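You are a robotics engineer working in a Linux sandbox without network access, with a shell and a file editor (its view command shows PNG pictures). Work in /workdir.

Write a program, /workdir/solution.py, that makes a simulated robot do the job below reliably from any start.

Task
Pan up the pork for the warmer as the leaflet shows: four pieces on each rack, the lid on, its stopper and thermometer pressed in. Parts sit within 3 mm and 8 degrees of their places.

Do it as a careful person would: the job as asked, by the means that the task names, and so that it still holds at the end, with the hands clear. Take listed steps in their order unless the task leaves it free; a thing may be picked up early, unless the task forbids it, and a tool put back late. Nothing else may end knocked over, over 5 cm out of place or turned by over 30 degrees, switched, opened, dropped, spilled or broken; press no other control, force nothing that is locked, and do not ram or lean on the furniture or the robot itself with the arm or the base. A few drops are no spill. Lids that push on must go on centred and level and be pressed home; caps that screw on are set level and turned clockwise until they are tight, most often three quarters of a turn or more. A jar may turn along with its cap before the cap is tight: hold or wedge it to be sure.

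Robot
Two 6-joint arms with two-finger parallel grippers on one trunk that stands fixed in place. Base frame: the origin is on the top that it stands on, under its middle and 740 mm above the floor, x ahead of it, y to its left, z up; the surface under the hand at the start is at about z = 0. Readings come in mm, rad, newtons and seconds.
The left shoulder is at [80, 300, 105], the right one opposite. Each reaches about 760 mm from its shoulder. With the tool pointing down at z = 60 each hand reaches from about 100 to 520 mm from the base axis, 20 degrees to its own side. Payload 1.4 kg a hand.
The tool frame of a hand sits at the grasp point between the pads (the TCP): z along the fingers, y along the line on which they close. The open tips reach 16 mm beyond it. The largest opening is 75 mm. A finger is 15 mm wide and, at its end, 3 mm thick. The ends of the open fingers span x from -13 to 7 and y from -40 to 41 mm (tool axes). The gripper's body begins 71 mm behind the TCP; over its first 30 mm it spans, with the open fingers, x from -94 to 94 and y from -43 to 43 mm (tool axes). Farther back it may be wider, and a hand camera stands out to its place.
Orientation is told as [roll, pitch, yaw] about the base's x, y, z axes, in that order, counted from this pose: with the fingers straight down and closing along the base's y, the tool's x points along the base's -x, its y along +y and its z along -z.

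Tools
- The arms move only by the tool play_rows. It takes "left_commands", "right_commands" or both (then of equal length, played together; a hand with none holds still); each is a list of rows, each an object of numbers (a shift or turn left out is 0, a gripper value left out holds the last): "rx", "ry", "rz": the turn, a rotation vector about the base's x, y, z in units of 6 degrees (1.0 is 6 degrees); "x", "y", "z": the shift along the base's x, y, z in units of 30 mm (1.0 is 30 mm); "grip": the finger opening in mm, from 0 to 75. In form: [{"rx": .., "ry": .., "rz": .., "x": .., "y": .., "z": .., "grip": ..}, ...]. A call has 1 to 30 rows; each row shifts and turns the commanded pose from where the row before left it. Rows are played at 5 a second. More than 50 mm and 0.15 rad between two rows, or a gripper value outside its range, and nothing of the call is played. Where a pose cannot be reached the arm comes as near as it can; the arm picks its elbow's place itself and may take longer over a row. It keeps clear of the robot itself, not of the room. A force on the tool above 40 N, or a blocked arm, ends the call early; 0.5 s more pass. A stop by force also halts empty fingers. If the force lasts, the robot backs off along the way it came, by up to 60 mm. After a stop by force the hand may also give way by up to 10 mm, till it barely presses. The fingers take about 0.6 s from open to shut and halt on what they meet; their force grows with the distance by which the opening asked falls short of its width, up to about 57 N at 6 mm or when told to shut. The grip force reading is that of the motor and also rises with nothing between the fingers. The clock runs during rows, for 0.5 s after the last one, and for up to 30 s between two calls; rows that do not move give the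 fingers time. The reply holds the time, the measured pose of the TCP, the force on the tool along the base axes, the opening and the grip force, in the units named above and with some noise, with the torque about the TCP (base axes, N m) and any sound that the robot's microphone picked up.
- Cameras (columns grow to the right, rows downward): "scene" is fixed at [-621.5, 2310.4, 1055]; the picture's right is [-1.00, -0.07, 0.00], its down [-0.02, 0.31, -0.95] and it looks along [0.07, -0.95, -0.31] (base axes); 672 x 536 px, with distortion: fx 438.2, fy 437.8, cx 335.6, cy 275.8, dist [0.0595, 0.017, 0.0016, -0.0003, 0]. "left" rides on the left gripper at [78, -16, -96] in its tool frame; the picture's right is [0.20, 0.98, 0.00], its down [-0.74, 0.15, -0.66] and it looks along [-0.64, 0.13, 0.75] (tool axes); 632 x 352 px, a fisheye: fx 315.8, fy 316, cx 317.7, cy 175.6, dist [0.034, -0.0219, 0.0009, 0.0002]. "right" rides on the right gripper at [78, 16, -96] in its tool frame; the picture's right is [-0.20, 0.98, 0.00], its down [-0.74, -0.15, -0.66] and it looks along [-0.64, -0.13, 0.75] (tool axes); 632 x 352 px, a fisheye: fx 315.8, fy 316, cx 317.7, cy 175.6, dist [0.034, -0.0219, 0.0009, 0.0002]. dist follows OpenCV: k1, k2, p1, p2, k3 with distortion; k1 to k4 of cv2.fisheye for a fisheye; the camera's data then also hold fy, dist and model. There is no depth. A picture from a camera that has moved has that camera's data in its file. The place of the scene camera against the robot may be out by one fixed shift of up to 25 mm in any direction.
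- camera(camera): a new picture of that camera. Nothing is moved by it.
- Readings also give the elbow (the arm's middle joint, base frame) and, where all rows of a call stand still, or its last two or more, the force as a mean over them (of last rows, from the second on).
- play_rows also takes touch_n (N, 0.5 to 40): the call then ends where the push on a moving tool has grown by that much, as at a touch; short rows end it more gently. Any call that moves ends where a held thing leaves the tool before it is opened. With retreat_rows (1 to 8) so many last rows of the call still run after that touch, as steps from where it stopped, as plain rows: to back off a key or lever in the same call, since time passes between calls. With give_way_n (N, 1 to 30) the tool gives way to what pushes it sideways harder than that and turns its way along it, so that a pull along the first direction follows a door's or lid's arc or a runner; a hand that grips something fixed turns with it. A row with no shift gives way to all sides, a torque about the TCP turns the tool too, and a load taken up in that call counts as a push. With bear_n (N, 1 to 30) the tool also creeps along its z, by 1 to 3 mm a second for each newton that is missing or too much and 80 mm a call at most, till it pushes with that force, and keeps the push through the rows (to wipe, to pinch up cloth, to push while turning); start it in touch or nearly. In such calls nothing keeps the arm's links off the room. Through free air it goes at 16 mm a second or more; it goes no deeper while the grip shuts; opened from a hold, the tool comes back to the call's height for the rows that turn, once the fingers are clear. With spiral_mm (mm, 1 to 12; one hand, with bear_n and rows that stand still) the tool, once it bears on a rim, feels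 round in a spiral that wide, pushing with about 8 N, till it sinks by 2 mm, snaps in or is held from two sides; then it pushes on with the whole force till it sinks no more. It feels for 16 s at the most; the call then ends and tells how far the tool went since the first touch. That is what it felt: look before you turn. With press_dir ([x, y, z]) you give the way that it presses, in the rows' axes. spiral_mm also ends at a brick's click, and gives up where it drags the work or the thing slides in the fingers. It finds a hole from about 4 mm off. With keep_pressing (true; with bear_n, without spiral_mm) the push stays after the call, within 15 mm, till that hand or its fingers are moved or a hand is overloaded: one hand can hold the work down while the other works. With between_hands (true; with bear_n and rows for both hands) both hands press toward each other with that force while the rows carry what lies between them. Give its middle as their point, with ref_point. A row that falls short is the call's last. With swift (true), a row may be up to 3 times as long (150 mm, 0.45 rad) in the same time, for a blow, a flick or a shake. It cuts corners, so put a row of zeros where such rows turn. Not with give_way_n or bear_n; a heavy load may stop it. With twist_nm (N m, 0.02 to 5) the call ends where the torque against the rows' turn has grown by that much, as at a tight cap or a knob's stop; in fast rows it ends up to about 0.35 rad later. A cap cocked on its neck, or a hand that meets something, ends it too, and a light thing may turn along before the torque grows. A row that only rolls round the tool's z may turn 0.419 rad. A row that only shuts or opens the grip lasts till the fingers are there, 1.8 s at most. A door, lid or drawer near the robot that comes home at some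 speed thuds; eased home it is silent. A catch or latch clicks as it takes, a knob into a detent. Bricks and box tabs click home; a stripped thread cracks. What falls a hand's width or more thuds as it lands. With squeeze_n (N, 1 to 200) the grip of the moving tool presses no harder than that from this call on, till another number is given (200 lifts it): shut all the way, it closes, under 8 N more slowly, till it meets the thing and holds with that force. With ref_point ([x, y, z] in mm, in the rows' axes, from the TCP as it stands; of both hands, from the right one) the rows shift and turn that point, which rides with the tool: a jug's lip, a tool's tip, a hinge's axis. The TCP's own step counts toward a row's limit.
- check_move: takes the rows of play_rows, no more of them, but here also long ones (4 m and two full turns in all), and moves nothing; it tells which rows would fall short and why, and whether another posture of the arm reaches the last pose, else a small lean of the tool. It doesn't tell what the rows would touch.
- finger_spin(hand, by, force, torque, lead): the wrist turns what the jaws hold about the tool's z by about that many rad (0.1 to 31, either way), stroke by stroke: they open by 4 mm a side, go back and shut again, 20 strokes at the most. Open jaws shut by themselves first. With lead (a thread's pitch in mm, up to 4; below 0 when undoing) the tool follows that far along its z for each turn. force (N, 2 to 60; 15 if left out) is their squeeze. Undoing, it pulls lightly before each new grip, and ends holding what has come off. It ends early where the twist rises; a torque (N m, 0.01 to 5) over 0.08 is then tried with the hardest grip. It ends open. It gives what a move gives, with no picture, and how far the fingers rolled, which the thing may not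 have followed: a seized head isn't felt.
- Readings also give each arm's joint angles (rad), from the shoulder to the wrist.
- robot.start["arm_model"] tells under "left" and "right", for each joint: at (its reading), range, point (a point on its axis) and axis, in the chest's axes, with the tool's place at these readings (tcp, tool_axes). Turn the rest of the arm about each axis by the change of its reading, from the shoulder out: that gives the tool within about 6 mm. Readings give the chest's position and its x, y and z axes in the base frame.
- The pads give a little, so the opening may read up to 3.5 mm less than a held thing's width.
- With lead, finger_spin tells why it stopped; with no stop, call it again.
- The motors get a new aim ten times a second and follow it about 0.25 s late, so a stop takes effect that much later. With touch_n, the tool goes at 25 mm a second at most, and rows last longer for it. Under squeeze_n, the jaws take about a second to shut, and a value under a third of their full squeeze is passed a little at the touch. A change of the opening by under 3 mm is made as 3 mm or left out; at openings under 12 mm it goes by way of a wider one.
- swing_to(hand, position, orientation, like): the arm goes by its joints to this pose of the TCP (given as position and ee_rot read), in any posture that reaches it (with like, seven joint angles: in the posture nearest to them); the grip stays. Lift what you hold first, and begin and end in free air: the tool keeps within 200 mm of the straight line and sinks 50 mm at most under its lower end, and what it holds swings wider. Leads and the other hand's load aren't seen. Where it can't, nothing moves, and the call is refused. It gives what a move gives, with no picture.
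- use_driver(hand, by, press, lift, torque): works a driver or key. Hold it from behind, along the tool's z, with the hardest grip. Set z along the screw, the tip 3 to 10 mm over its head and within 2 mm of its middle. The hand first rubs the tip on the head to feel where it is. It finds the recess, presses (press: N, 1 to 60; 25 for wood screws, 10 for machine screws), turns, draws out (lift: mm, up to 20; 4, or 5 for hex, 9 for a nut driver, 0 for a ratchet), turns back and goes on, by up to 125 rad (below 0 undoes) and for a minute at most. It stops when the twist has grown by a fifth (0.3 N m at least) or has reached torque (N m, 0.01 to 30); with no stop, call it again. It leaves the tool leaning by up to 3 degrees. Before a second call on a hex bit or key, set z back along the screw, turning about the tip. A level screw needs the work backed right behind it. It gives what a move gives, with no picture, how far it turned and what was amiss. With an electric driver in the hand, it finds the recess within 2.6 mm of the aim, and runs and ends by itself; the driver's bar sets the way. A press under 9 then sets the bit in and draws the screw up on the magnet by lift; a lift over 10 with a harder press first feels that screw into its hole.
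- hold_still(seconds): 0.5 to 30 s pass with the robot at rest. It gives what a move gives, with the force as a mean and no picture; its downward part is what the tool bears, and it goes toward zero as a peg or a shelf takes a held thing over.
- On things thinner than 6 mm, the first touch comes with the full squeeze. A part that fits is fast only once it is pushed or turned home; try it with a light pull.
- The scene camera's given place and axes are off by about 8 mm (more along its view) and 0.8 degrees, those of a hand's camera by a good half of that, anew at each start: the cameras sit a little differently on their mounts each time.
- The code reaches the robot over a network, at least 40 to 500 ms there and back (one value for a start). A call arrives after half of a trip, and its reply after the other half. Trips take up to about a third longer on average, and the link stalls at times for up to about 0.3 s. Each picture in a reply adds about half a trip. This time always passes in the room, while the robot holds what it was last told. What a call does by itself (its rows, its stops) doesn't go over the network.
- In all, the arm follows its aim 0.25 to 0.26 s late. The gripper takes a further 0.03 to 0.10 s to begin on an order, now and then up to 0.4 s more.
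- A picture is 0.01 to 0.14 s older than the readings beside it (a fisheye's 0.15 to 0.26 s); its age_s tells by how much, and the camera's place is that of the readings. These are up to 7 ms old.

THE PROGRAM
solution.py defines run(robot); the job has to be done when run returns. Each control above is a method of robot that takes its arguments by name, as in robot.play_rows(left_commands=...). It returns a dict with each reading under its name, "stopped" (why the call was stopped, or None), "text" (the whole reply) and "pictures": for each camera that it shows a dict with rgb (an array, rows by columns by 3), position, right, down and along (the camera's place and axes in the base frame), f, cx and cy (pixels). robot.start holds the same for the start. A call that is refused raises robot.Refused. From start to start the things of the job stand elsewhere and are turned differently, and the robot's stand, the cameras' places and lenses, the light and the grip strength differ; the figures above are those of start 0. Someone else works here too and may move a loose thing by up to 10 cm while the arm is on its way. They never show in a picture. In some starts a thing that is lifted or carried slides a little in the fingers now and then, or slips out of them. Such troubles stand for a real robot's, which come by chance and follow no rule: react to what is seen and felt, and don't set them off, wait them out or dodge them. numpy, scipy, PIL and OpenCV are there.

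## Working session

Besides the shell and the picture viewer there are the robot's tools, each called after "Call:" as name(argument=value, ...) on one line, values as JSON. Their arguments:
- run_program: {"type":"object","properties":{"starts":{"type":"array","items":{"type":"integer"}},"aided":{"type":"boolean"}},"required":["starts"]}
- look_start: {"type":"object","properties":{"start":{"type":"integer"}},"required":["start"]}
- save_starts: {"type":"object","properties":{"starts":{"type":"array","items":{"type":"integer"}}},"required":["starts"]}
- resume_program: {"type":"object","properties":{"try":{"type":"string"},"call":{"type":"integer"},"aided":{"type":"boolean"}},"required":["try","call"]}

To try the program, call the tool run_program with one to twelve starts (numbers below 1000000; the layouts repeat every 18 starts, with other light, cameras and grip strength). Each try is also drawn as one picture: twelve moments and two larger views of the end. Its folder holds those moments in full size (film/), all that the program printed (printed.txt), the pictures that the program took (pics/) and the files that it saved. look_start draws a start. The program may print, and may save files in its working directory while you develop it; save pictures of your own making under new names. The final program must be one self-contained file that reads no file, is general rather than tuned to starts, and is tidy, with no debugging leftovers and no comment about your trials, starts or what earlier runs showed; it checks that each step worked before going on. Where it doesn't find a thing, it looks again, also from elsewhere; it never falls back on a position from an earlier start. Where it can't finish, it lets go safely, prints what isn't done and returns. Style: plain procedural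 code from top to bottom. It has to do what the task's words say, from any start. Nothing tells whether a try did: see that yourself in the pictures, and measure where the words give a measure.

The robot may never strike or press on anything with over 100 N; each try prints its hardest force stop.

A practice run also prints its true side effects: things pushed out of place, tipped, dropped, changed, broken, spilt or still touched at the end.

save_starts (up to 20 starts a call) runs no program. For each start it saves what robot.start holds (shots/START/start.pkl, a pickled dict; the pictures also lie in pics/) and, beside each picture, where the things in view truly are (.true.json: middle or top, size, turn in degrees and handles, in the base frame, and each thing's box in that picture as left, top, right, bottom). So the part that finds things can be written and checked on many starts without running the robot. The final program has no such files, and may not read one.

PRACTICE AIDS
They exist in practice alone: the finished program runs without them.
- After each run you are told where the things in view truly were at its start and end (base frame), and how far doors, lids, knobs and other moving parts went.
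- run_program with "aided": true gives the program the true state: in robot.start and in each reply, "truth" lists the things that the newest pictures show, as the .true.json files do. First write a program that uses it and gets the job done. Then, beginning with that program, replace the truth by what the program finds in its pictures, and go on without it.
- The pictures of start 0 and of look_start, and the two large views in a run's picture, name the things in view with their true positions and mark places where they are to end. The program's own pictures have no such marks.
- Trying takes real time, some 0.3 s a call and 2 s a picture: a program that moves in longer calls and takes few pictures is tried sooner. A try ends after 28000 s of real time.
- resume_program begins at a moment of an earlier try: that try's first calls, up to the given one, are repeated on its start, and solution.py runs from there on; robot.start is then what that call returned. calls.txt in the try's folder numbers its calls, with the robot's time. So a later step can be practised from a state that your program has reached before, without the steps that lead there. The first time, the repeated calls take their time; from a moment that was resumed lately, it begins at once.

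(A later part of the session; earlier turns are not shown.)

```bash
cd /workdir; cat src/j_plan.py src/k_handle.py
```

```text
# ------------------------------------------------------------------ grasps and plans

BACKED_OFF = shift(15, 0, -65)
FIRST_LIFT, MOST_SAG = 45.0, 41.0
NO_PLAN = Record(cost=np.inf)
PARKED_ARM = np.array([slab(125, 125, 125, 0, 350)])


def grasp_family(points, tip_depth, opening, pitches, tilts=(0, 1, 1), yaws=(0,), leeway=0):
    """Grasps round each (x, z, cost) point of a thing, which the finger tips pass by tip_depth.

    The hand pitches about the line on which it closes and tilts across it; both are given in
    degrees as the largest angle, the step, and the angle that counts as one unit of cost.
    Gaps may be leeway mm tighter than usual.
    """
    poses, costs = [], []
    for (x, z, cost), yaw, pitch, tilt in product(points, yaws, *(np.arange(-most, most + 1, step) for most, step, _ in (pitches, tilts))):
        beyond = np.clip((tip_depth - 6 * abs(np.sin(pitch * DEG))) / np.cos(pitch * DEG), 3.5, 14)
        poses.append(shift(x, 0, z) @ turn(2, yaw * DEG) @ turn(0, tilt * DEG) @ turn(1, pitch * DEG) @ FINGERS_DOWN @ shift(z=beyond - 16))
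        costs.append(cost + (pitch / pitches[2]) ** 2 + abs(tilt) / tilts[2])
    return Record(poses=np.array(poses), costs=np.array(costs), opening=opening, leeway=leeway)


def tab_grasps(deck):
    return (grasp_family([(0, deck + 22, 0)], 12, 36, (48, 4, 40), yaws=[90]),
            grasp_family([(0, deck + 24, 10)], 10, 24, (56, 2, 40), (6, 6, 3), yaws=[90], leeway=3))


def set_handling(kind, *families, width, alike=2, squeeze=200, sway=12 * DEG, engages=8, press=0, accuracy=1.4,
                 relay_cost=2.5, laid=None):
    """How a kind is held, the usual grasps first; it is alike in so many headings and bears a tilt of sway on the way.

    It meets its place from the height engages, is pressed in with press newtons and has to sit within accuracy.
    Putting it down on the way costs relay_cost; it is then let go at one of the tilts laid.
    """
    vars(kind).update(families=families, width=width, turns=turn(2, np.arange(alike) * 2 * np.pi / alike), squeeze=squeeze,
                      sway=sway, engages=engages, press=press, accuracy=accuracy, relay_cost=relay_cost,
                      laid=[tipped(kind.bodies, degrees) for degrees in laid] if laid else [shift()])


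set_handling(PORK, grasp_family([(0, 20, 0)], 10.5, 56, (50, 10, 40), (10, 10, 8)),
             grasp_family([(0, 20, 4), (0, 26, 4.5), (0, 30, 6), (-15, 26, 6), (15, 26, 6)], 10.5, 50, (50, 10, 40), (30, 10, 12)),
             grasp_family([(0, 22, 12), (0, 26, 12)], 7, 49, (40, 20, 40), (45, 15, 30), leeway=3), width=42, squeeze=25, sway=np.pi)
TIPPING, TIPPING_ANGLE = grasp_family([(0, PORK_AXIS, 0)], 7, 55, (30, 10, 25), (43, 86, 60), leeway=1.5), 65 * DEG
set_handling(LOW_RACK, *tab_grasps(LOW_DECK), width=4)
set_handling(TALL_RACK, *tab_grasps(TALL_DECK), width=4)
set_handling(LID, grasp_family([(0, HANDLE_Z, 0)], 14, 44, (49, 7, 50), (49, 7, 60), yaws=[0, 180]),
             grasp_family([(0, HANDLE_Z, 10)], 12, 32, (52, 8, 50), (52, 8, 60), yaws=[0, 180], leeway=2), width=12, alike=1,
             engages=14, accuracy=3.2)
set_handling(STOPPER, grasp_family([(0, 21, 0)], 7, 31, (56, 4, 30)),
             grasp_family([(0, 22, 4)], 6, 26, (60, 4, 30), leeway=3), grasp_family([(0, 22, 8)], 6, 31, (120, 8, 60), leeway=2),
             width=16, alike=36, sway=np.pi, engages=12, press=22, relay_cost=4, laid=(0, 62))
set_handling(THERMOMETER, grasp_family([(0, 32, 0), (0, 35, 1)], 5, 58, (56, 4, 40)),
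             grasp_family([(0, 32, 4)], 7, 58, (56, 4, 40), (32, 8, 8)),
             grasp_family([(0, 33, 8)], 5, 51, (60, 4, 40), (16, 8, 8), leeway=3),
             width=42, alike=36, sway=np.pi, engages=25, press=18, relay_cost=8, laid=(56,))


def pose_of(place):
    return place.parent.pose @ place.offset if place.parent else place.offset


def stroke_costs(arm, strokes, around, opening, wanted, leeway):
    """What tight joints and tight gaps make strokes of four tool poses cost; infinite where they can't be made."""
    costs = np.full(wanted.shape, np.inf)
    joints = joints_for(arm, strokes[wanted])
    room, gap = joint_room(joints).min(1), np.zeros(len(joints))
    reached = room > 0.05 - leeway / 100
    gap[reached] = clearance(arm, joints[reached].reshape(-1, 6), around, opening).reshape(-1, 4).min(1)
    tightness = 4 * np.maximum(0.25 - room, 0) + 0.15 * np.maximum(7 - gap, 0) + np.maximum(-gap, 0)
    costs[wanted] = np.where(reached & (gap > 0.5 - leeway), tightness, np.inf)
    return costs


def stroke(pose, step):
    return np.array([nudge(pose, share * step) for share in np.linspace(0, 1, 4)])


def force_costs(arm, tools, push, opening):
    """What a push, or a pull if negative, costs: the more the wrist yields the more, and much if it can't be commanded."""
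    joints = joints_for(arm, tools)
    aims = braced(arm, joints, push + weight(arm))
    here, there = (links(arm.hand, angles)[..., 6, :3, 3] for angles in (joints, aims))
    possible = can_be_commanded(arm, aims, opening) & (there[..., 2] - here[..., 2] < MOST_SAG)
    return 3 * length(aims - joints) + 5 * ~possible


def ways_up(arm, kind, pose, around, rise):
    """The strokes by which a thing may leave a pose, each with its cost and the cheapest first.

    With a rise it must go straight up by so much, and may tip a little where the wrist can't keep it level.
    Without, it may go aslant, toward the arm or out from under something.
    """
    inward, across = unit(np.array([(mount(arm.hand) - pose)[:3, 3], pose[:3, 1]]) * [1, 1, 0])
    if rise:
        return [(tip / 4, stroke(pose, np.r_[rise * (1 + tip / 60) * UP, tip * DEG * np.cross(UP, inward)])) for tip in (0, 7, 12)]
    ways, points = [], hull(kind)
    for slant in (np.zeros(3), 0.4 * inward, 0.9 * inward, 0.5 * across, -0.5 * across):
        poses = stroke(pose, np.r_[FIRST_LIFT * (UP + slant), 0, 0, 0])
        gap = distance_to(around, carry(poses[1:], points), 4).min()
        if gap > 3 or not slant.any():
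            ways.append((length(slant) + np.clip(1 - gap, 0, 2), poses))
    return sorted(ways, key=lambda way: way[0])


def access(world, arm, thing, pose, family, rise=None, useful=True):
    """Per useful grasp, the best way to have a hand at a thing with this pose and to get both away from there."""
    kind, around = thing.kind, obstacles(world, thing) + [(mount(other_arm(world, arm).hand), PARKED_ARM)]
    turns, grasps, leeway = kind.turns, family.poses, family.leeway
    tools = pose @ turns[:, None] @ grasps
    balls = hand_balls(arm, family.opening)
    fits = useful & (distance_to([(shift(), kind.slabs)], carry(grasps, balls[:, 1:4]), 20) > balls[:, 4] - 3 * leeway).all(1)
    backing = tools[:, :, None] @ stroke(shift(), difference(BACKED_OFF, shift()))
    costs = stroke_costs(arm, backing, around, family.opening, np.tile(fits, (len(turns), 1)), leeway)
    reached, push = np.isfinite(costs), kind.press if rise and kind.press else -9.81 * kind.mass
    costs[reached] += 2 * like_failures(arm, tools[reached]) + force_costs(arm, tools[reached], push, kind.width)
    lifts, lift_costs = np.zeros(costs.shape + (4, 4)), np.full(costs.shape, np.inf)
    for cost, poses in ways_up(arm, kind, pose, around, rise):
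        wanted, lift = np.isfinite(costs) & np.isinf(lift_costs), poses @ inverse(pose)
        lifts[wanted] = lift[-1]
        lift_costs[wanted] = cost + stroke_costs(arm, lift @ tools[:, :, None], around, kind.width, wanted, leeway)[wanted]
    best = (costs + lift_costs).argmin(0), np.arange(len(grasps))
    return Record(family=family, costs=(costs + lift_costs)[best], turns=turns[best[0]], lifts=lifts[best],
                  joints=np.nan_to_num(solve_joints(arm.hand, tools[best])))


def transfer(arm, thing, place, taking, giving):
    family = taking.family
    costs = family.costs + taking.costs + giving.costs + np.sum((giving.joints - taking.joints)[:, 3:] ** 2, 1) / 12
    best = costs.argmin()
    return Record(arm=arm, thing=thing, place=place, cost=costs[best], lift=taking.lifts[best], opening=family.opening,
                  grasp=taking.turns[best] @ family.poses[best], roll=0.0)


def possible_grasps(ways):
    return np.isfinite([way.costs for way in ways]).any(0)


def is_possible(way):
    return np.isfinite(way.costs).any()


def loose(world, kind):
    return [thing for thing in world.things if thing.kind is kind and not thing.place and thing.pose is not None]


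def cheapest(plans):
    return min(plans, key=lambda plan: plan.cost, default=NO_PLAN)


def free_spots(world, thing):
    """Places on the grate or the table where a thing would lie free, those between the arms first; some need room to roll."""
    kind, around, points = thing.kind, obstacles(world, thing), hull(thing.kind)
    grates = [inverse(grate.pose) for grate in loose(world, GRATE) if kind is PORK]
    draws = world.random.uniform((90, -300, 0), (560, 620, 2 * np.pi), (3000, 3))
    draws = draws[np.argsort(np.hypot(draws[:, 0] - 280, draws[:, 1]) * world.random.uniform(1, 3, len(draws)))]
    for room, (x, y, yaw) in product((45, 30, 15) if suspected_roll(thing) or len(kind.rests) > 1 else (15,), draws):
        pose = shift(x, y) @ turn(2, yaw) @ world.random.choice(kind.laid)
        footprint = carry(pose, points)
        on_grate = any(np.all(np.abs(carry(grate, footprint)[:, :2]) + room < (161, 143)) for grate in grates)
        on_table = np.all((footprint[:, :2] > world.table[0]) & (footprint[:, :2] < world.table[1]))
        others = [solid for solid in around if solid is not TABLE and not (on_grate and solid[1] is GRATE.slabs)]
        pose[2, 3] += GRATE_TOP * on_grate
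        if on_table and distance_to(others, carry(pose, points), room).min() > room:
            yield Record(kind=kind, parent=None, offset=pose, rise=None)


def relays(world, thing, places, family, roll=0.0):
    """Plans that bring a thing to a free spot from which an arm can take it on to one of the places, and undo a roll."""
    arms, plans = list(world.arms.values()), []
    taking = {arm: access(world, arm, thing, thing.pose @ rolled(roll), family) for arm in arms}
    if not any(map(is_possible, taking.values())):
        return []
    for later in thing.kind.families:
        giving = {arm: [access(world, arm, thing, pose_of(place), later, place.rise) for place in places] for arm in arms}
        if any(possible_grasps(ways).any() for ways in giving.values()):
            break
    for spot in islice(free_spots(world, thing), 60):
        there = {arm: access(world, arm, thing, spot.offset, later, useful=possible_grasps(giving[arm])) for arm in arms}
        onward = cheapest(transfer(arm, thing, place, there[arm], way) for arm in arms for place, way in zip(places, giving[arm]))
        if np.isfinite(onward.cost):
            spot.offset[2, 3] += 8 if roll else 0
            there = {arm: access(world, arm, thing, spot.offset, family, useful=possible_grasps([taking[arm]])) for arm in arms}
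            plan = cheapest(transfer(arm, thing, spot, taking[arm], there[arm]) for arm in arms)
            plan.cost = thing.kind.relay_cost + plan.cost / 3 + onward.cost + 0.5 * (spot.offset[2, 3] < GRATE_TOP)
            plan.grasp, plan.roll = rolled(roll) @ plan.grasp, roll
            plans += [plan] * int(np.isfinite(plan.cost))
        if len(plans) == 10:
            break
    return plans


def choose_transfer(world, things, places):
    """The best way to get one of these things to one of these places, or to a spot on the way there."""
    kind, plans = things[0].kind, []
    for family in kind.families:
        if cheapest(plans).cost < family.costs.min() + 2.5:
            break
        effort = dict.fromkeys(things, np.inf)
        for arm in world.arms.values():
            taking = {thing: access(world, arm, thing, thing.pose, family) for thing in things}
            effort = {thing: min(effort[thing], (family.costs + taking[thing].costs).min()) for thing in things}
            for place in places:
                giving = access(world, arm, things[0], pose_of(place), family, place.rise, possible_grasps(taking.values()))
                plans += [transfer(arm, thing, place, taking[thing], giving) for thing in things]
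        if cheapest(plans).cost > family.costs.min() + kind.relay_cost + 1:
            plans += relays(world, min(things, key=effort.get), places, family)
    return cheapest(plans)


def clearing(world, thing):
    """Plans that take the loose part which lies closest to a thing out of the way."""
    points = carry(thing.pose, hull(thing.kind))
    gaps = {(other, place): distance_to(solids([other]), points, 80).min() for step in world.steps for place in step[:1]
            for other in loose(world, place.kind) if other is not thing and place.parent.pose is not None}
    return [plan for other, place in sorted(gaps, key=gaps.get)[:1] if gaps[other, place] < 80
            for plan in relays(world, other, [place], other.kind.families[0])]


def ways_forward(world, things, places):
    """Plans toward getting one of these things to one of these places: for upright ones first, then for rolled ones."""
    upright = [thing for thing in things if not suspected_roll(thing)]
    for choice in filter(None, ([thing for thing in upright if thing.checked], [thing for thing in upright if not thing.checked])):
        yield choose_transfer(world, choice, places)
    doubtful = [thing for thing in things if suspected_roll(thing)]
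    for thing in doubtful:
        yield cheapest(relays(world, thing, places, TIPPING, suspected_roll(thing) * TIPPING_ANGLE))
    for family, thing in product(PORK.families, doubtful):
        yield cheapest(relays(world, thing, places, family))


def choose_lid_heading(world, seat):
    """The lid fits either way round: take the way in which it and then its fittings are easiest to put on."""
    places, costs = [seat] + [step[0] for step in world.steps if step[0].parent.kind is LID], []
    for offset in (seat.offset, seat.offset @ turn(2, np.pi)):
        memory, seat.offset, total = remember(world), offset, 0.0
        for place in places:
            for thing in loose(world, place.kind):
                total += min(choose_transfer(world, [thing], [place]).cost, 100)
                thing.pose = pose_of(place)
        recall(world, memory)
        costs.append(total)
    if costs[0] < costs[1]:
        seat.offset = seat.offset @ turn(2, np.pi)


# ------------------------------------------------------------------ taking and setting down

SET_DOWN = np.array([2.5, 2.5, 2.0, 1.5 * DEG, 1.5 * DEG, 3 * DEG])
HOPS = [(0, 0)] + [(radius * np.cos(angle), radius * np.sin(angle)) for radius, count in ((1.8, 5), (3.3, 8))
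                   for angle in np.arange(count) * 6 * np.pi / count]


def goal_of(thing, place):
    """Of the poses that are right at a place, the one that heads most nearly as the thing does."""
    goals = pose_of(place) @ thing.kind.turns
    return goals[np.argmax(goals[:, :3, 0] @ thing.pose[:3, 0])]


def misfit(thing):
    """How far a thing is from its place: sideways, in height and in angle."""
    step = difference(thing.pose, goal_of(thing, thing.place))
    return np.array([length(step[:2]), abs(step[2]), length(step[3:5] if thing.kind.period == 0 else step[3:])])


def grasp(world, plan):
    """Close the fingers on a thing and take up its weight; false if it did not lie as the plan had it."""
    arm, thing, planned = plan.arm, plan.thing, plan.thing.pose
    kind, suspicion = thing.kind, suspected_roll(thing)
    make_room(world, arm)
    travel(world, arm, joints_for(arm, planned @ plan.grasp @ BACKED_OFF), plan.opening)
    loosen(world, thing, WANDER * 2)
    look(world, arm, thing)
    if not thing.seen:
        raise Setback(f"the {kind.name} is not seen before the hand")
    change = difference(thing.pose @ plan.grasp, planned @ plan.grasp)
    if not thing.checked or length(change[:3]) > 9 or length(change[3:]) > 10 * DEG:
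        return False
    slide(world, arm, thing.pose @ plan.grasp @ shift(0, 0, -30))
    slide(world, arm, thing.pose @ plan.grasp, 8, touch_n=20)
    if is_exact(kind):
        look(world, arm)
    if not thing.checked or not settle(world, arm, thing.pose @ plan.grasp, 1.2):
        raise Setback(f"the fingers did not get round the {kind.name}")
    grip(world, arm, 0, kind.squeeze)
    if not -5 < arm.opening - kind.width < 6:
        raise Setback(f"the fingers closed to {arm.opening:.0f} mm on the {kind.name}")
    if kind is PORK:
        note_pinch(arm, thing)
    if suspected_roll(thing) != suspicion:
        grip(world, arm, plan.opening)
        back_off(world, arm)
        loosen(world, thing, SET_DOWN)
        thing.checked = False
        return False
    miss = difference(inverse(tool_pose(arm)) @ thing.pose @ plan.grasp, np.eye(4))
    thing.grip = thing.first_grip = nudge(np.eye(4), miss * [1, 0, 1, 0, 1, 0]) @ inverse(plan.grasp) @ rolled(plan.roll)
    move(world, thing, tool_pose(arm) @ thing.grip)
    if kind is PORK and not note_mottle(world, arm, thing):
        raise Setback("the pork is not seen between the fingers")
    arm.held, thing.place, thing.handled = thing, None, True
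    take_weight(world, arm)
    return True


def bring(world, arm, place, opening):
    """Carry the held thing to above a place, and on if the place is seen to have moved."""
    thing = arm.held
    for _ in range(3):
        expected = pose_of(place)
        way = access(world, arm, thing, expected, Record(poses=inverse(thing.grip)[None], opening=opening, leeway=4), place.rise)
        if not is_possible(way):
            raise Setback(f"the {thing.kind.name} can't be set down as it is held")
        travel(world, arm, joints_for(arm, way.lifts[0] @ expected @ way.turns[0] @ inverse(thing.grip)))
        look(world, arm, place.parent if place.parent and place.parent.kind in (PAN, LID) else None)
        if length(pose_of(place)[:3, 3] - expected[:3, 3]) < 10:
            return settle(world, arm, way.lifts[0] @ goal_of(thing, place) @ inverse(thing.grip), 2.5)
    raise Setback(f"the place of the {thing.kind.name} keeps moving")


def tool_over(thing, place, x, y, height):
    """The pose of the tool that holds a thing so far from its place."""
    return shift(x, y, height) @ goal_of(thing, place) @ inverse(thing.grip)


def find_hole(world, arm, place):
    """Set the tip of the held thermometer down lightly at one point after another till it sinks into its hole."""
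    thing = arm.held
    for x, y in HOPS:
        settle(world, arm, tool_over(thing, place, x, y, thing.kind.engages))
        step = slide(world, arm, tool_over(thing, place, x, y, 11), 5)
        height = thing.pose[2, 3] - pose_of(place)[2, 3]
        if height < 17:
            return slide(world, arm, shift(z=5 - height) @ tool_pose(arm), 5)
        play(world, arm, [-step / 3] * 3)
    raise Setback("the thermometer missed its hole")


def lower(world, arm, place):
    """Lower the held thing onto a place, or press it in; at a free spot it may land wherever it touches."""
    thing, kind = arm.held, arm.held.kind
    slide(world, arm, tool_over(thing, place, 0, 0, kind.engages), 10, touch_n=20)
    look(world, arm)
    if not settle(world, arm, tool_over(thing, place, 0, 0, kind.engages)):
        if place.parent:
            raise Setback(f"the {kind.name} meets something above its place")
    elif kind.press and place.parent:
        place.parent.checked = False
        if kind is THERMOMETER:
            find_hole(world, arm, place)
        else:
            slide(world, arm, tool_over(thing, place, 0, 0, 1), 5)
        thing.snapped = press(world, arm, 1.5 * kind.press)
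    else:
        slide(world, arm, tool_over(thing, place, 0, 0, 1), 5)
        settle(world, arm, tool_over(thing, place, 0, 0, 1))


def back_off(world, arm):
    """Draw the hand back from its work, as far as the arm can."""
    tool = tool_pose(arm)
    with suppress(Setback):
        slide(world, arm, tool @ shift(0, 0, -25), 10)
        slide(world, arm, tool @ BACKED_OFF)


def release(world, arm, place, opening):
    """Let go of the held thing at a place, draw back and look at it."""
    thing, arm.held = arm.held, None
    forget(world, thing, lying_like(goal_of(thing, place), thing.pose), SET_DOWN)
    if place.parent and thing.kind in (TALL_RACK, LID):
        for other in world.things:
            other.covered = other.place is not None and other not in riders(world, thing)
    thing.place, thing.lay = place if place.parent else None, thing.pose[:3, 3]
    grip(world, arm, opening)
    back_off(world, arm)
    look(world, arm, thing)


def still_holds(world, arm):
    note(world, world.robot.hold_still(seconds=0.5))
    return arm.held and -5 < arm.opening - arm.held.kind.width < 6


def set_down(world, plan, close_by):
    """Put the held thing at its place or, if that fails, at some free spot."""
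    arm, thing = plan.arm, plan.thing
    for place in chain([plan.place] * 2, islice(free_spots(world, thing), 30)):
        before = tool_pose(arm)
        try:
            if not close_by:
                bring(world, arm, place, plan.opening)
            lower(world, arm, place)
        except Setback as setback:
            print("setback:", setback)
            close_by = False
            if not still_holds(world, arm):
                raise
            if length((tool_pose(arm) - before)[:3, 3]) > 3:
                arm.failures.append(tool_pose(arm))
                with suppress(Setback):
                    slide(world, arm, shift(z=30) @ tool_pose(arm))
        else:
            return release(world, arm, place, plan.opening)
    raise Setback(f"no spot for the {thing.kind.name}")


def carry_out(world, plan):
    """Take a thing to a place; one that is nearly there is only lifted a little."""
    arm, thing = plan.arm, plan.thing
    close_by = thing.place is plan.place and np.all(misfit(thing) < (10, 8, 12 * DEG))
    if grasp(world, plan):
        thing.corrections += close_by
        if not close_by:
            slide(world, arm, plan.lift @ tool_pose(arm), 12)
        set_down(world, plan, close_by)
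        odds = roll_odds(thing)
        if plan.roll or not thing.seen:
            inspect(world, thing)
        if plan.roll:
            thing.odds = odds_after_tipping(odds, plan.roll)


def touch_down(world, arm):
    """Lower the hand until what it holds rests on something."""
    with suppress(Setback):
        while settle(world, arm, shift(z=-12) @ tool_pose(arm), 4):
            pass


def landed(world, thing):
    """The level pose in which a thing comes to stand when it falls straight down."""
    level, heights = lying_like(shift(), thing.pose), np.arange(0, max(thing.pose[2, 3], 0) + 10, 2.0)
    gaps = distance_to(supports(world, thing), carry(level, hull(thing.kind))[:, None] + np.outer(heights, UP), 1).min(0)
    return shift(z=np.max(heights * (gaps < 0.5))) @ level


def recover(world, plan):
    """Let go after a setback, draw the hand back and find the thing again."""
    arm, thing = plan.arm, plan.thing
    arm.failures.append(tool_pose(arm))
    if arm.held:
        if still_holds(world, arm):
            touch_down(world, arm)
        elif thing.kind is PORK:
            tumble(thing, 0.4)
        arm.held = None
        forget(world, thing, landed(world, thing), NEAR)
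    if thing.pose is not None:
        with suppress(Setback):
            grip(world, arm, plan.opening)
        if distance_to(obstacles(world), tool_pose(arm)[None, :3, 3], 30)[0] < 30:
            back_off(world, arm)
        loosen(world, thing, SET_DOWN)
        inspect(world, thing)


def attempt(world, plan):
    try:
        carry_out(world, plan)
    except Setback as setback:
        print("setback:", setback)
        recover(world, plan)
```

```bash
cd /workdir; cat src/i_look.py src/f_roll.py
```

```text
# ------------------------------------------------------------------ looking

SURVEY = [((-1.4, -0.2, 1.4, 1.4, 1.2, 1.9), 75), ((-1.3, 0.5, 0.7, 1.4, 0.8, 1.9), 75),
          ((-0.5, -0.4, 1.8, 1.4, 0.7, 1.9), 75), ((-0.7, 0.0, 1.4, 1.3, 0.6, 1.9), 0),
          ((0.3, 0.4, 0.8, 1.4, 1.1, 1.9), 0), ((0.3, 0.1, 1.3, 1.2, 0.7, 1.9), 0),
          ((0.3, -0.3, 1.75, 1.4, 1.57, 0.0), 75), ((1.2, -0.6, 2.0, 1.4, 2.6, -1.9), 0),
          ((0.2, -0.2, 1.7, 1.4, 2.5, -1.9), 0), ((-0.6, -0.1, 1.5, 1.4, 2.2, -1.5), 75)]
WANDER = np.array([0.25, 0.25, 0.05, 0.02 * DEG, 0.02 * DEG, 0.1 * DEG])
ASKANCE = np.array(list(product((-0.5, 0.5), (-0.5, 0.5), [0.75])))
PLAY_IN_THE_FINGERS = np.array([1.2, 0.4, 1.2, 1 * DEG, 2.5 * DEG, 1.5 * DEG])


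def missing(world):
    return [thing for thing in world.things if thing.pose is None]


def note_table(world):
    """The table reaches at least as far to the sides as the things on it."""
    sides = np.concatenate([carry(thing.pose, hull(thing.kind))[:, 1] for thing in world.things if thing.pose is not None])
    world.table = np.array([(0, sides.min()), (WALL_X - 20, sides.max())])


def tour(world, stray=0.0):
    """Pictures of the whole table from both hands."""
    views = []
    for arm in (world.arms["right"], world.arms["left"]):
        for posture, opening in SURVEY:
            with suppress(Setback):
                make_room(world, arm)
                travel(world, arm, posture + stray * world.random.uniform(-1, 1, 6), opening)
                views.append(take_view(world, arm))
                if opening:
                    find_camera_mount(arm, views[-1])
    return views


def find_missing(world, views):
    """Search pictures for the things that have no pose; the large ones first, for the others may stand on them."""
    for small in (False, True):
        things = [thing for thing in missing(world) if (thing.kind.name in SMALL) == small]
        if things:
            identify(world, views, things, sight_table(world, views, things))


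def survey(world):
    """Find all things and the errors of the arms."""
    for kind in WANTED:
        add_thing(world, kind)
    world.unexplored = [(shift(), np.array([slab(350, 900, 0, 0, 100, 480)]))]
    views = tour(world)
    landmarks = [thing for thing in world.things if thing.kind in (PAN, GRATE, LOW_RACK, TALL_RACK)]
    candidates = sight_table(world, views, landmarks)
    calibrate(world, landmarks, candidates)
    identify(world, views, landmarks, candidates)
    find_missing(world, views)
    if missing(world):
        find_missing(world, tour(world, 0.1))
    world.unexplored = []
    note_table(world)


def follow(world, view, thing):
    """Search a picture for a thing that is no longer where it was; what it carries goes along."""
    memory, before = remember(world), thing.pose
    height = foot(thing.kind, before)[2]
    floors = {height} if thing.place else {0.0, height * (height > 10)}
    candidates = [sighting for floor in floors for sighting in sightings(world, view, [thing], before[:3, 3], 140, floor)]
    for sighting in sorted(candidates, key=lambda sighting: -sighting.quality):
        if adopt(world, thing, sighting):
            if thing.kind.period == np.pi:
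                thing.pose = headed_like(thing.pose, before)
            for rider in riders(world, thing):
                forget(world, rider, thing.pose @ inverse(before) @ rider.pose, NEAR / 2)
            return True
        recall(world, memory)
    return False


def skin_in_sight(world, view, thing):
    """The points of a piece's skin that a picture shows squarely, and which of them look like meat."""
    samples = carry_edges(thing.pose, thing.kind.skin)
    samples = samples[np.sum(unit(view.camera[:3, 3] - samples[:, :3]) * samples[:, 9:12], 1) > 0.4]
    points = samples[in_sight(view, samples, blinds(world, thing)[0]), :3]
    if len(points) < 0.25 * len(samples):
        return points[:0], np.zeros(0, bool)
    return points, sample(view.images[MEAT], project(carry(inverse(view.camera), points))) > 0.5


def mottle_at(view, points):
    """The pattern of meat at points in the tool frame, scaled so that equal patterns have the product 1."""
    values = sample(view.images[MOTTLE], project(carry(inverse(view.arm.camera), points)))
    return unit(values - values.mean(-1, keepdims=True))


def note_mottle(world, arm, thing):
    """Note how the piece that has just been taken looks; false if there is no meat between the fingers."""
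    view = take_view(world, arm)
    points, is_meat = skin_in_sight(world, view, thing)
    thing.marks = carry(inverse(tool_pose(arm)), points[is_meat])
    thing.mottle = mottle_at(view, thing.marks) if is_meat.any() else None
    return is_meat.sum() >= 0.5 * len(points)


def track_grip(view, thing):
    """See by its mottle how a held piece has slid and turned between the fingers."""
    if thing.mottle is None:
        return False
    best = np.zeros(3)
    for size, counts in ((1, (9, 9, 21)), (0.3, (7, 7, 11)), (0.08, (5, 5, 7))):
        tries = best + size * np.array(list(product(*(np.linspace(-1, 1, count) for count in counts))))
        moves = turn(1, tries[:, 2] * 40 * DEG)
        moves[:, [0, 2], 3] = 12 * tries[:, :2]
        matches = mottle_at(view, carry(moves, thing.marks)) @ thing.mottle
        index = np.argmax(matches - 0.12 * length(tries) ** 2)
        best = tries[index]
    if matches[index] > 0.45:
        thing.grip = moves[index] @ thing.first_grip
        thing.pose = tool_pose(view.arm) @ thing.grip
    return matches[index] > 0.45


def refit_grip(world, view, thing):
    """See how the held thing sits in the fingers; if it is not as it was taken, it has slid."""
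    tool = view.camera @ inverse(view.arm.camera)
    expected = tool @ thing.first_grip
    lever = np.kron(np.eye(2), tool[:3, :3])
    lever[:3, 3:] = np.cross(tool[:3, :3].T, expected[:3, 3] - carry(tool, 8 * UP[None])).T
    noise = fit_noise(thing.kind, expected[:3, 3] - view.camera[:3, 3])
    for slid, looseness in enumerate((1, np.array([6, 1, 6, 2, 4, 2]))):
        spread = lever @ np.diag((looseness * PLAY_IN_THE_FINGERS) ** 2) @ lever.T
        found = fit(view, thing.kind, expected, spread + noise, blinds(world, thing))
        if found.score > thing.kind.needed * (1 if slid or thing.kind is not THERMOMETER else 0.6) and found.surprise < 16:
            if slid or is_exact(thing.kind):
                thing.pose = nudge(expected, spread @ np.linalg.solve(spread + noise, found.step))
                thing.grip = inverse(tool) @ thing.pose
            if slid:
                thing.first_grip = thing.grip
            return True
    return False


def verify(world, view, thing):
    """Whether a picture shows a thing where it is expected, and whether it shows clearly that it has gone."""
    if thing.kind is PORK:
        _, is_meat = skin_in_sight(world, view, thing)
        return is_meat.sum() > 0.6 * len(is_meat), is_meat.sum() < 0.4 * len(is_meat)
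    found = (observe if is_exact(thing.kind) else examine)(world, view, thing)
    return found.good, found.share > 0.6 and found.score < 0.4 * thing.kind.needed


def look(world, arm, wanted=None):
    """Take a picture and bring all that it shows up to date; what has clearly gone, or is wanted, is searched for."""
    view, lost = take_view(world, arm), []
    for thing in sorted(world.things, key=lambda thing: (thing.kind.roughness, thing.kind is PAN)):
        thing.seen = False
        if thing is arm.held:
            thing.seen = track_grip(view, thing) if thing.kind is PORK else refit_grip(world, view, thing)
        elif thing.pose is not None and not thing.covered and length(thing.pose[:3, 3] - view.camera[:3, 3]) < 480:
            loosen(world, thing, WANDER)
            thing.seen, gone = verify(world, view, thing)
            if (gone and not thing.place) or (thing is wanted and not thing.seen and thing.kind is not PORK):
                lost.append(thing)
    for thing in lost:
        thing.seen = follow(world, view, thing)
        thing.checked = False
    return view


def viewpoint(world, points, distance, directions, stray, used):
    """An empty hand and a posture from which it sees some points, from near one of the directions but a new one."""
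    centre, offers = points.mean(0), []
    screens = solids(thing for thing in world.things if thing.kind.opaque)
    for arm in [arm for arm in world.arms.values() if not arm.held]:
        wished = unit(world.random.choice(directions, 8000))
        away = unit(world.random.normal(wished, (stray, stray, 0)))
        cameras = np.tile(np.eye(4), (len(away), 1, 1))
        cameras[:, :3, :3] = Rotation.random(len(away), world.random).as_matrix()
        cameras[:, :3, 3] = centre + away * distance * world.random.uniform(0.9, 1.25, (len(away), 1))
        joints = joints_for(arm, cameras @ inverse(arm.camera))
        good = np.flatnonzero((joint_room(joints) > 0.08) & (np.sum(cameras[:, :3, 2] * away, 1) < -0.6))
        hidden = 1 - in_picture(Record(camera=cameras[good], free=free_pixels(arm)), points).mean(1)
        sight_lines = centre + away[good, None] * np.linspace(60, distance, 12)[:, None]
        costs = 5000 * hidden + length((joints[good] - arm.joints) * LEVERS) + 500 * length(away - wished)[good] ** 2
        costs += sum(800 * np.exp(-(length(away[good] - side) / 0.4) ** 2) for side in used)
        costs += 2000 * (distance_to(screens, sight_lines, 5).min(1) < 5)
        costs += 500 * like_failures(arm, cameras[good] @ inverse(arm.camera)) + 600 * (joints[good, 2] < BENT_ELBOW)
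        free = clearance(arm, joints[good], obstacles(world), arm.opening) > MARGIN_ON_THE_WAY
        offers += [(cost, arm, joints[index], away[index]) for cost, index in zip(costs[free], good[free])]
    if not offers and stray < 0.5:
        return viewpoint(world, points, distance, directions, stray + 0.2, used)
    if not offers:
        raise Setback("no place to look from")
    _, arm, posture, side = min(offers, key=lambda offer: offer[0])
    used.append(side)
    return arm, posture


def surroundings(thing, margin):
    """A grid of points at half a thing's height that reaches beyond it by a margin."""
    half = (np.abs(thing.kind.slabs[:, :2]) + thing.kind.slabs[:, 3:5] + thing.kind.slabs[:, 6:7]).max(0) + margin
    grid = np.array(list(product(np.linspace(-1, 1, 9) * half[0], np.linspace(-1, 1, 5) * half[1], [0])))
    return carry(thing.pose, grid + middle(thing.kind, shift()))


def look_at(world, thing, points, distance, directions=(UP,), stray=0.02, used=None):
    """Go and look at a thing from where these points are in view."""
    arm, posture = viewpoint(world, points, distance, directions, stray, [] if used is None else used)
    make_room(world, arm)
    travel(world, arm, posture)
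    return look(world, arm, thing)


def above(thing):
    """The directions from which a thing is measured: pork from over its ends, where their height does not matter."""
    return [unit(UP + 0.2 * end * thing.pose[:3, 0] * [1, 1, 0]) for end in (-1, 1)] if thing.kind is PORK else [UP]


def centre_pork(world, view, thing):
    """Measure a piece from over both ends; the picture at hand serves for one if it was taken from there."""
    centre = middle(PORK, thing.pose)
    towards = unit(view.camera[:3, 3] - centre)
    loosen(world, thing, (3, 3, 0, 0, 0, 0))
    for direction in sorted(above(thing), key=lambda direction: -direction @ towards):
        if length(direction - towards) > 0.08 or length(view.camera[:3, 3] - centre) > 260:
            view = look_at(world, thing, surroundings(thing, 10), 190, [direction])
        if thing.seen:
            measure_pork(world, view, thing)
    if not thing.place:
        thing.pose = at_rest(world, thing, thing.pose)
    note_rest(world, thing)


def inspect(world, thing):
    """Measure a thing from above; if it isn't there, look from several sides and at last on the whole table."""
    near, before, used = 190 if thing.kind.name in SMALL else 280, thing.pose, []
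    for margin, distance, stray in ((10, near, 0.02), (30, 240, 0.4), (80, 320, 0.4), (80, 320, 0.4), (80, 320, 0.4)):
        view = look_at(world, thing, surroundings(thing, margin), distance, above(thing), stray, used)
        if thing.kind is PORK:
            found = examine(world, view, thing)
            thing.seen = (found.good and found.surprise < 10) or follow(world, view, thing) or thing.seen
        if thing.seen:
            break
    else:
        thing.pose = thing.place = None
        return find_missing(world, tour(world, 0.1))
    if thing.kind is PORK:
        centre_pork(world, view, thing)
    if len(thing.kind.rests) > 1 and not thing.snapped:
        choose_rest(world, [view, look_at(world, thing, surroundings(thing, 10), near, ASKANCE, 0.1)], thing)
    if thing.kind.twins and not riders(world, thing):
        aim(world, view)
        thing.pose = thing.pose @ best_twin(view, thing.kind, thing.pose, blinds(world, thing))[0]
    if thing.kind is LID and thing.place:
        points = np.vstack([surroundings(thing, 10), surroundings(thing.place.parent, 20)])
        look_at(world, thing, points, 360, ASKANCE @ thing.pose[:3, :3].T, 0.1)
    thing.checked = len(used) == 1 or length((thing.pose - before)[:3, 3]) < 5


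# ------------------------------------------------------------------ how a piece of pork is rolled

# A piece looks much the same in all of its rests, so each piece has odds for its roll about its length.
ROLLS = np.array([0, 41, -41, 88, -88, 124, -124, 180]) * DEG
STEADINESS = np.array([8, 0.3, 0.3, 1, 1, 1, 1, 1])
AFTER_A_TUMBLE = np.array([0, 0.08, 0.08, 0.16, 0.16, 0.23, 0.23, 0.06])
WORTH_A_TEST = np.array([np.inf, 0.3, 0.3, 0.15, 0.15, 0.02, 0.02, 0.04])
WIDTH_BY_ROLL = np.array([0, 10, 20, 27, 48, 56, 68, 76]) * DEG, (41.0, 42.3, 43.7, 44.0, 43.0, 41.4, 40.4, 38.1)


def rolled(angle):
    return shift(z=PORK_AXIS) @ turn(0, angle) @ shift(z=-PORK_AXIS)


def likelihood(miss, sigma):
    return np.exp(-0.5 * (miss / sigma) ** 2)


def roll_odds(thing):
    odds = thing.odds * thing.outline_odds
    return odds / odds.sum()


def suspected_roll(thing):
    """The way, 1 or -1, in which a piece may well lie rolled; 0 if it is taken to be upright."""
    doubts = roll_odds(thing) / WORTH_A_TEST
    return np.sign(ROLLS[doubts.argmax()]) if doubts.max() > 1 else 0


def tumble(thing, chance):
    thing.odds = (1 - chance) * thing.odds / thing.odds.sum() + chance * AFTER_A_TUMBLE


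def note_rest(world, thing):
    """A piece that is found at a new spot may have tumbled, above all if it has come off the grate."""
    if length(thing.pose[:3, 3] - thing.lay) > 20:
        grate = solids(other for other in world.things if other.kind is GRATE)
        tumble(thing, 0.25 if distance_to(grate, thing.pose[None, :3, 3], 25)[0] > 25 else 0.02)
    thing.lay = thing.pose[:3, 3]


def note_outline(thing, spots):
    """Seen from above, the ends of a rolled piece bend toward its flat side."""
    x, y = (spots - spots.mean(0)).T
    bend = (y - x * (x @ y) / (x @ x)) @ x ** 2 / (x @ x)
    thing.outline_odds = likelihood(bend - 0.95 * np.sin(ROLLS), 0.6) + 0.01


def note_pinch(arm, thing):
    """A piece is a little wider or narrower between the fingers as it is rolled against them."""
    _, y, z = (inverse(thing.pose) @ tool_pose(arm))[:3, 1]
    widths = np.interp(np.arcsin(np.abs(np.sin(ROLLS - np.arctan2(z, y)))), *WIDTH_BY_ROLL)
    thing.odds = thing.odds * (likelihood(arm.opening - widths, 0.7) + 0.004)


def odds_after_tipping(odds, angle):
    """A piece that is let go rolls into a rest close by, a steady one above all."""
    chances = STEADINESS * likelihood((ROLLS[:, None] - angle - ROLLS + np.pi) % (2 * np.pi) - np.pi, 25 * DEG)
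    return odds @ (chances / chances.sum(1, keepdims=True))
```

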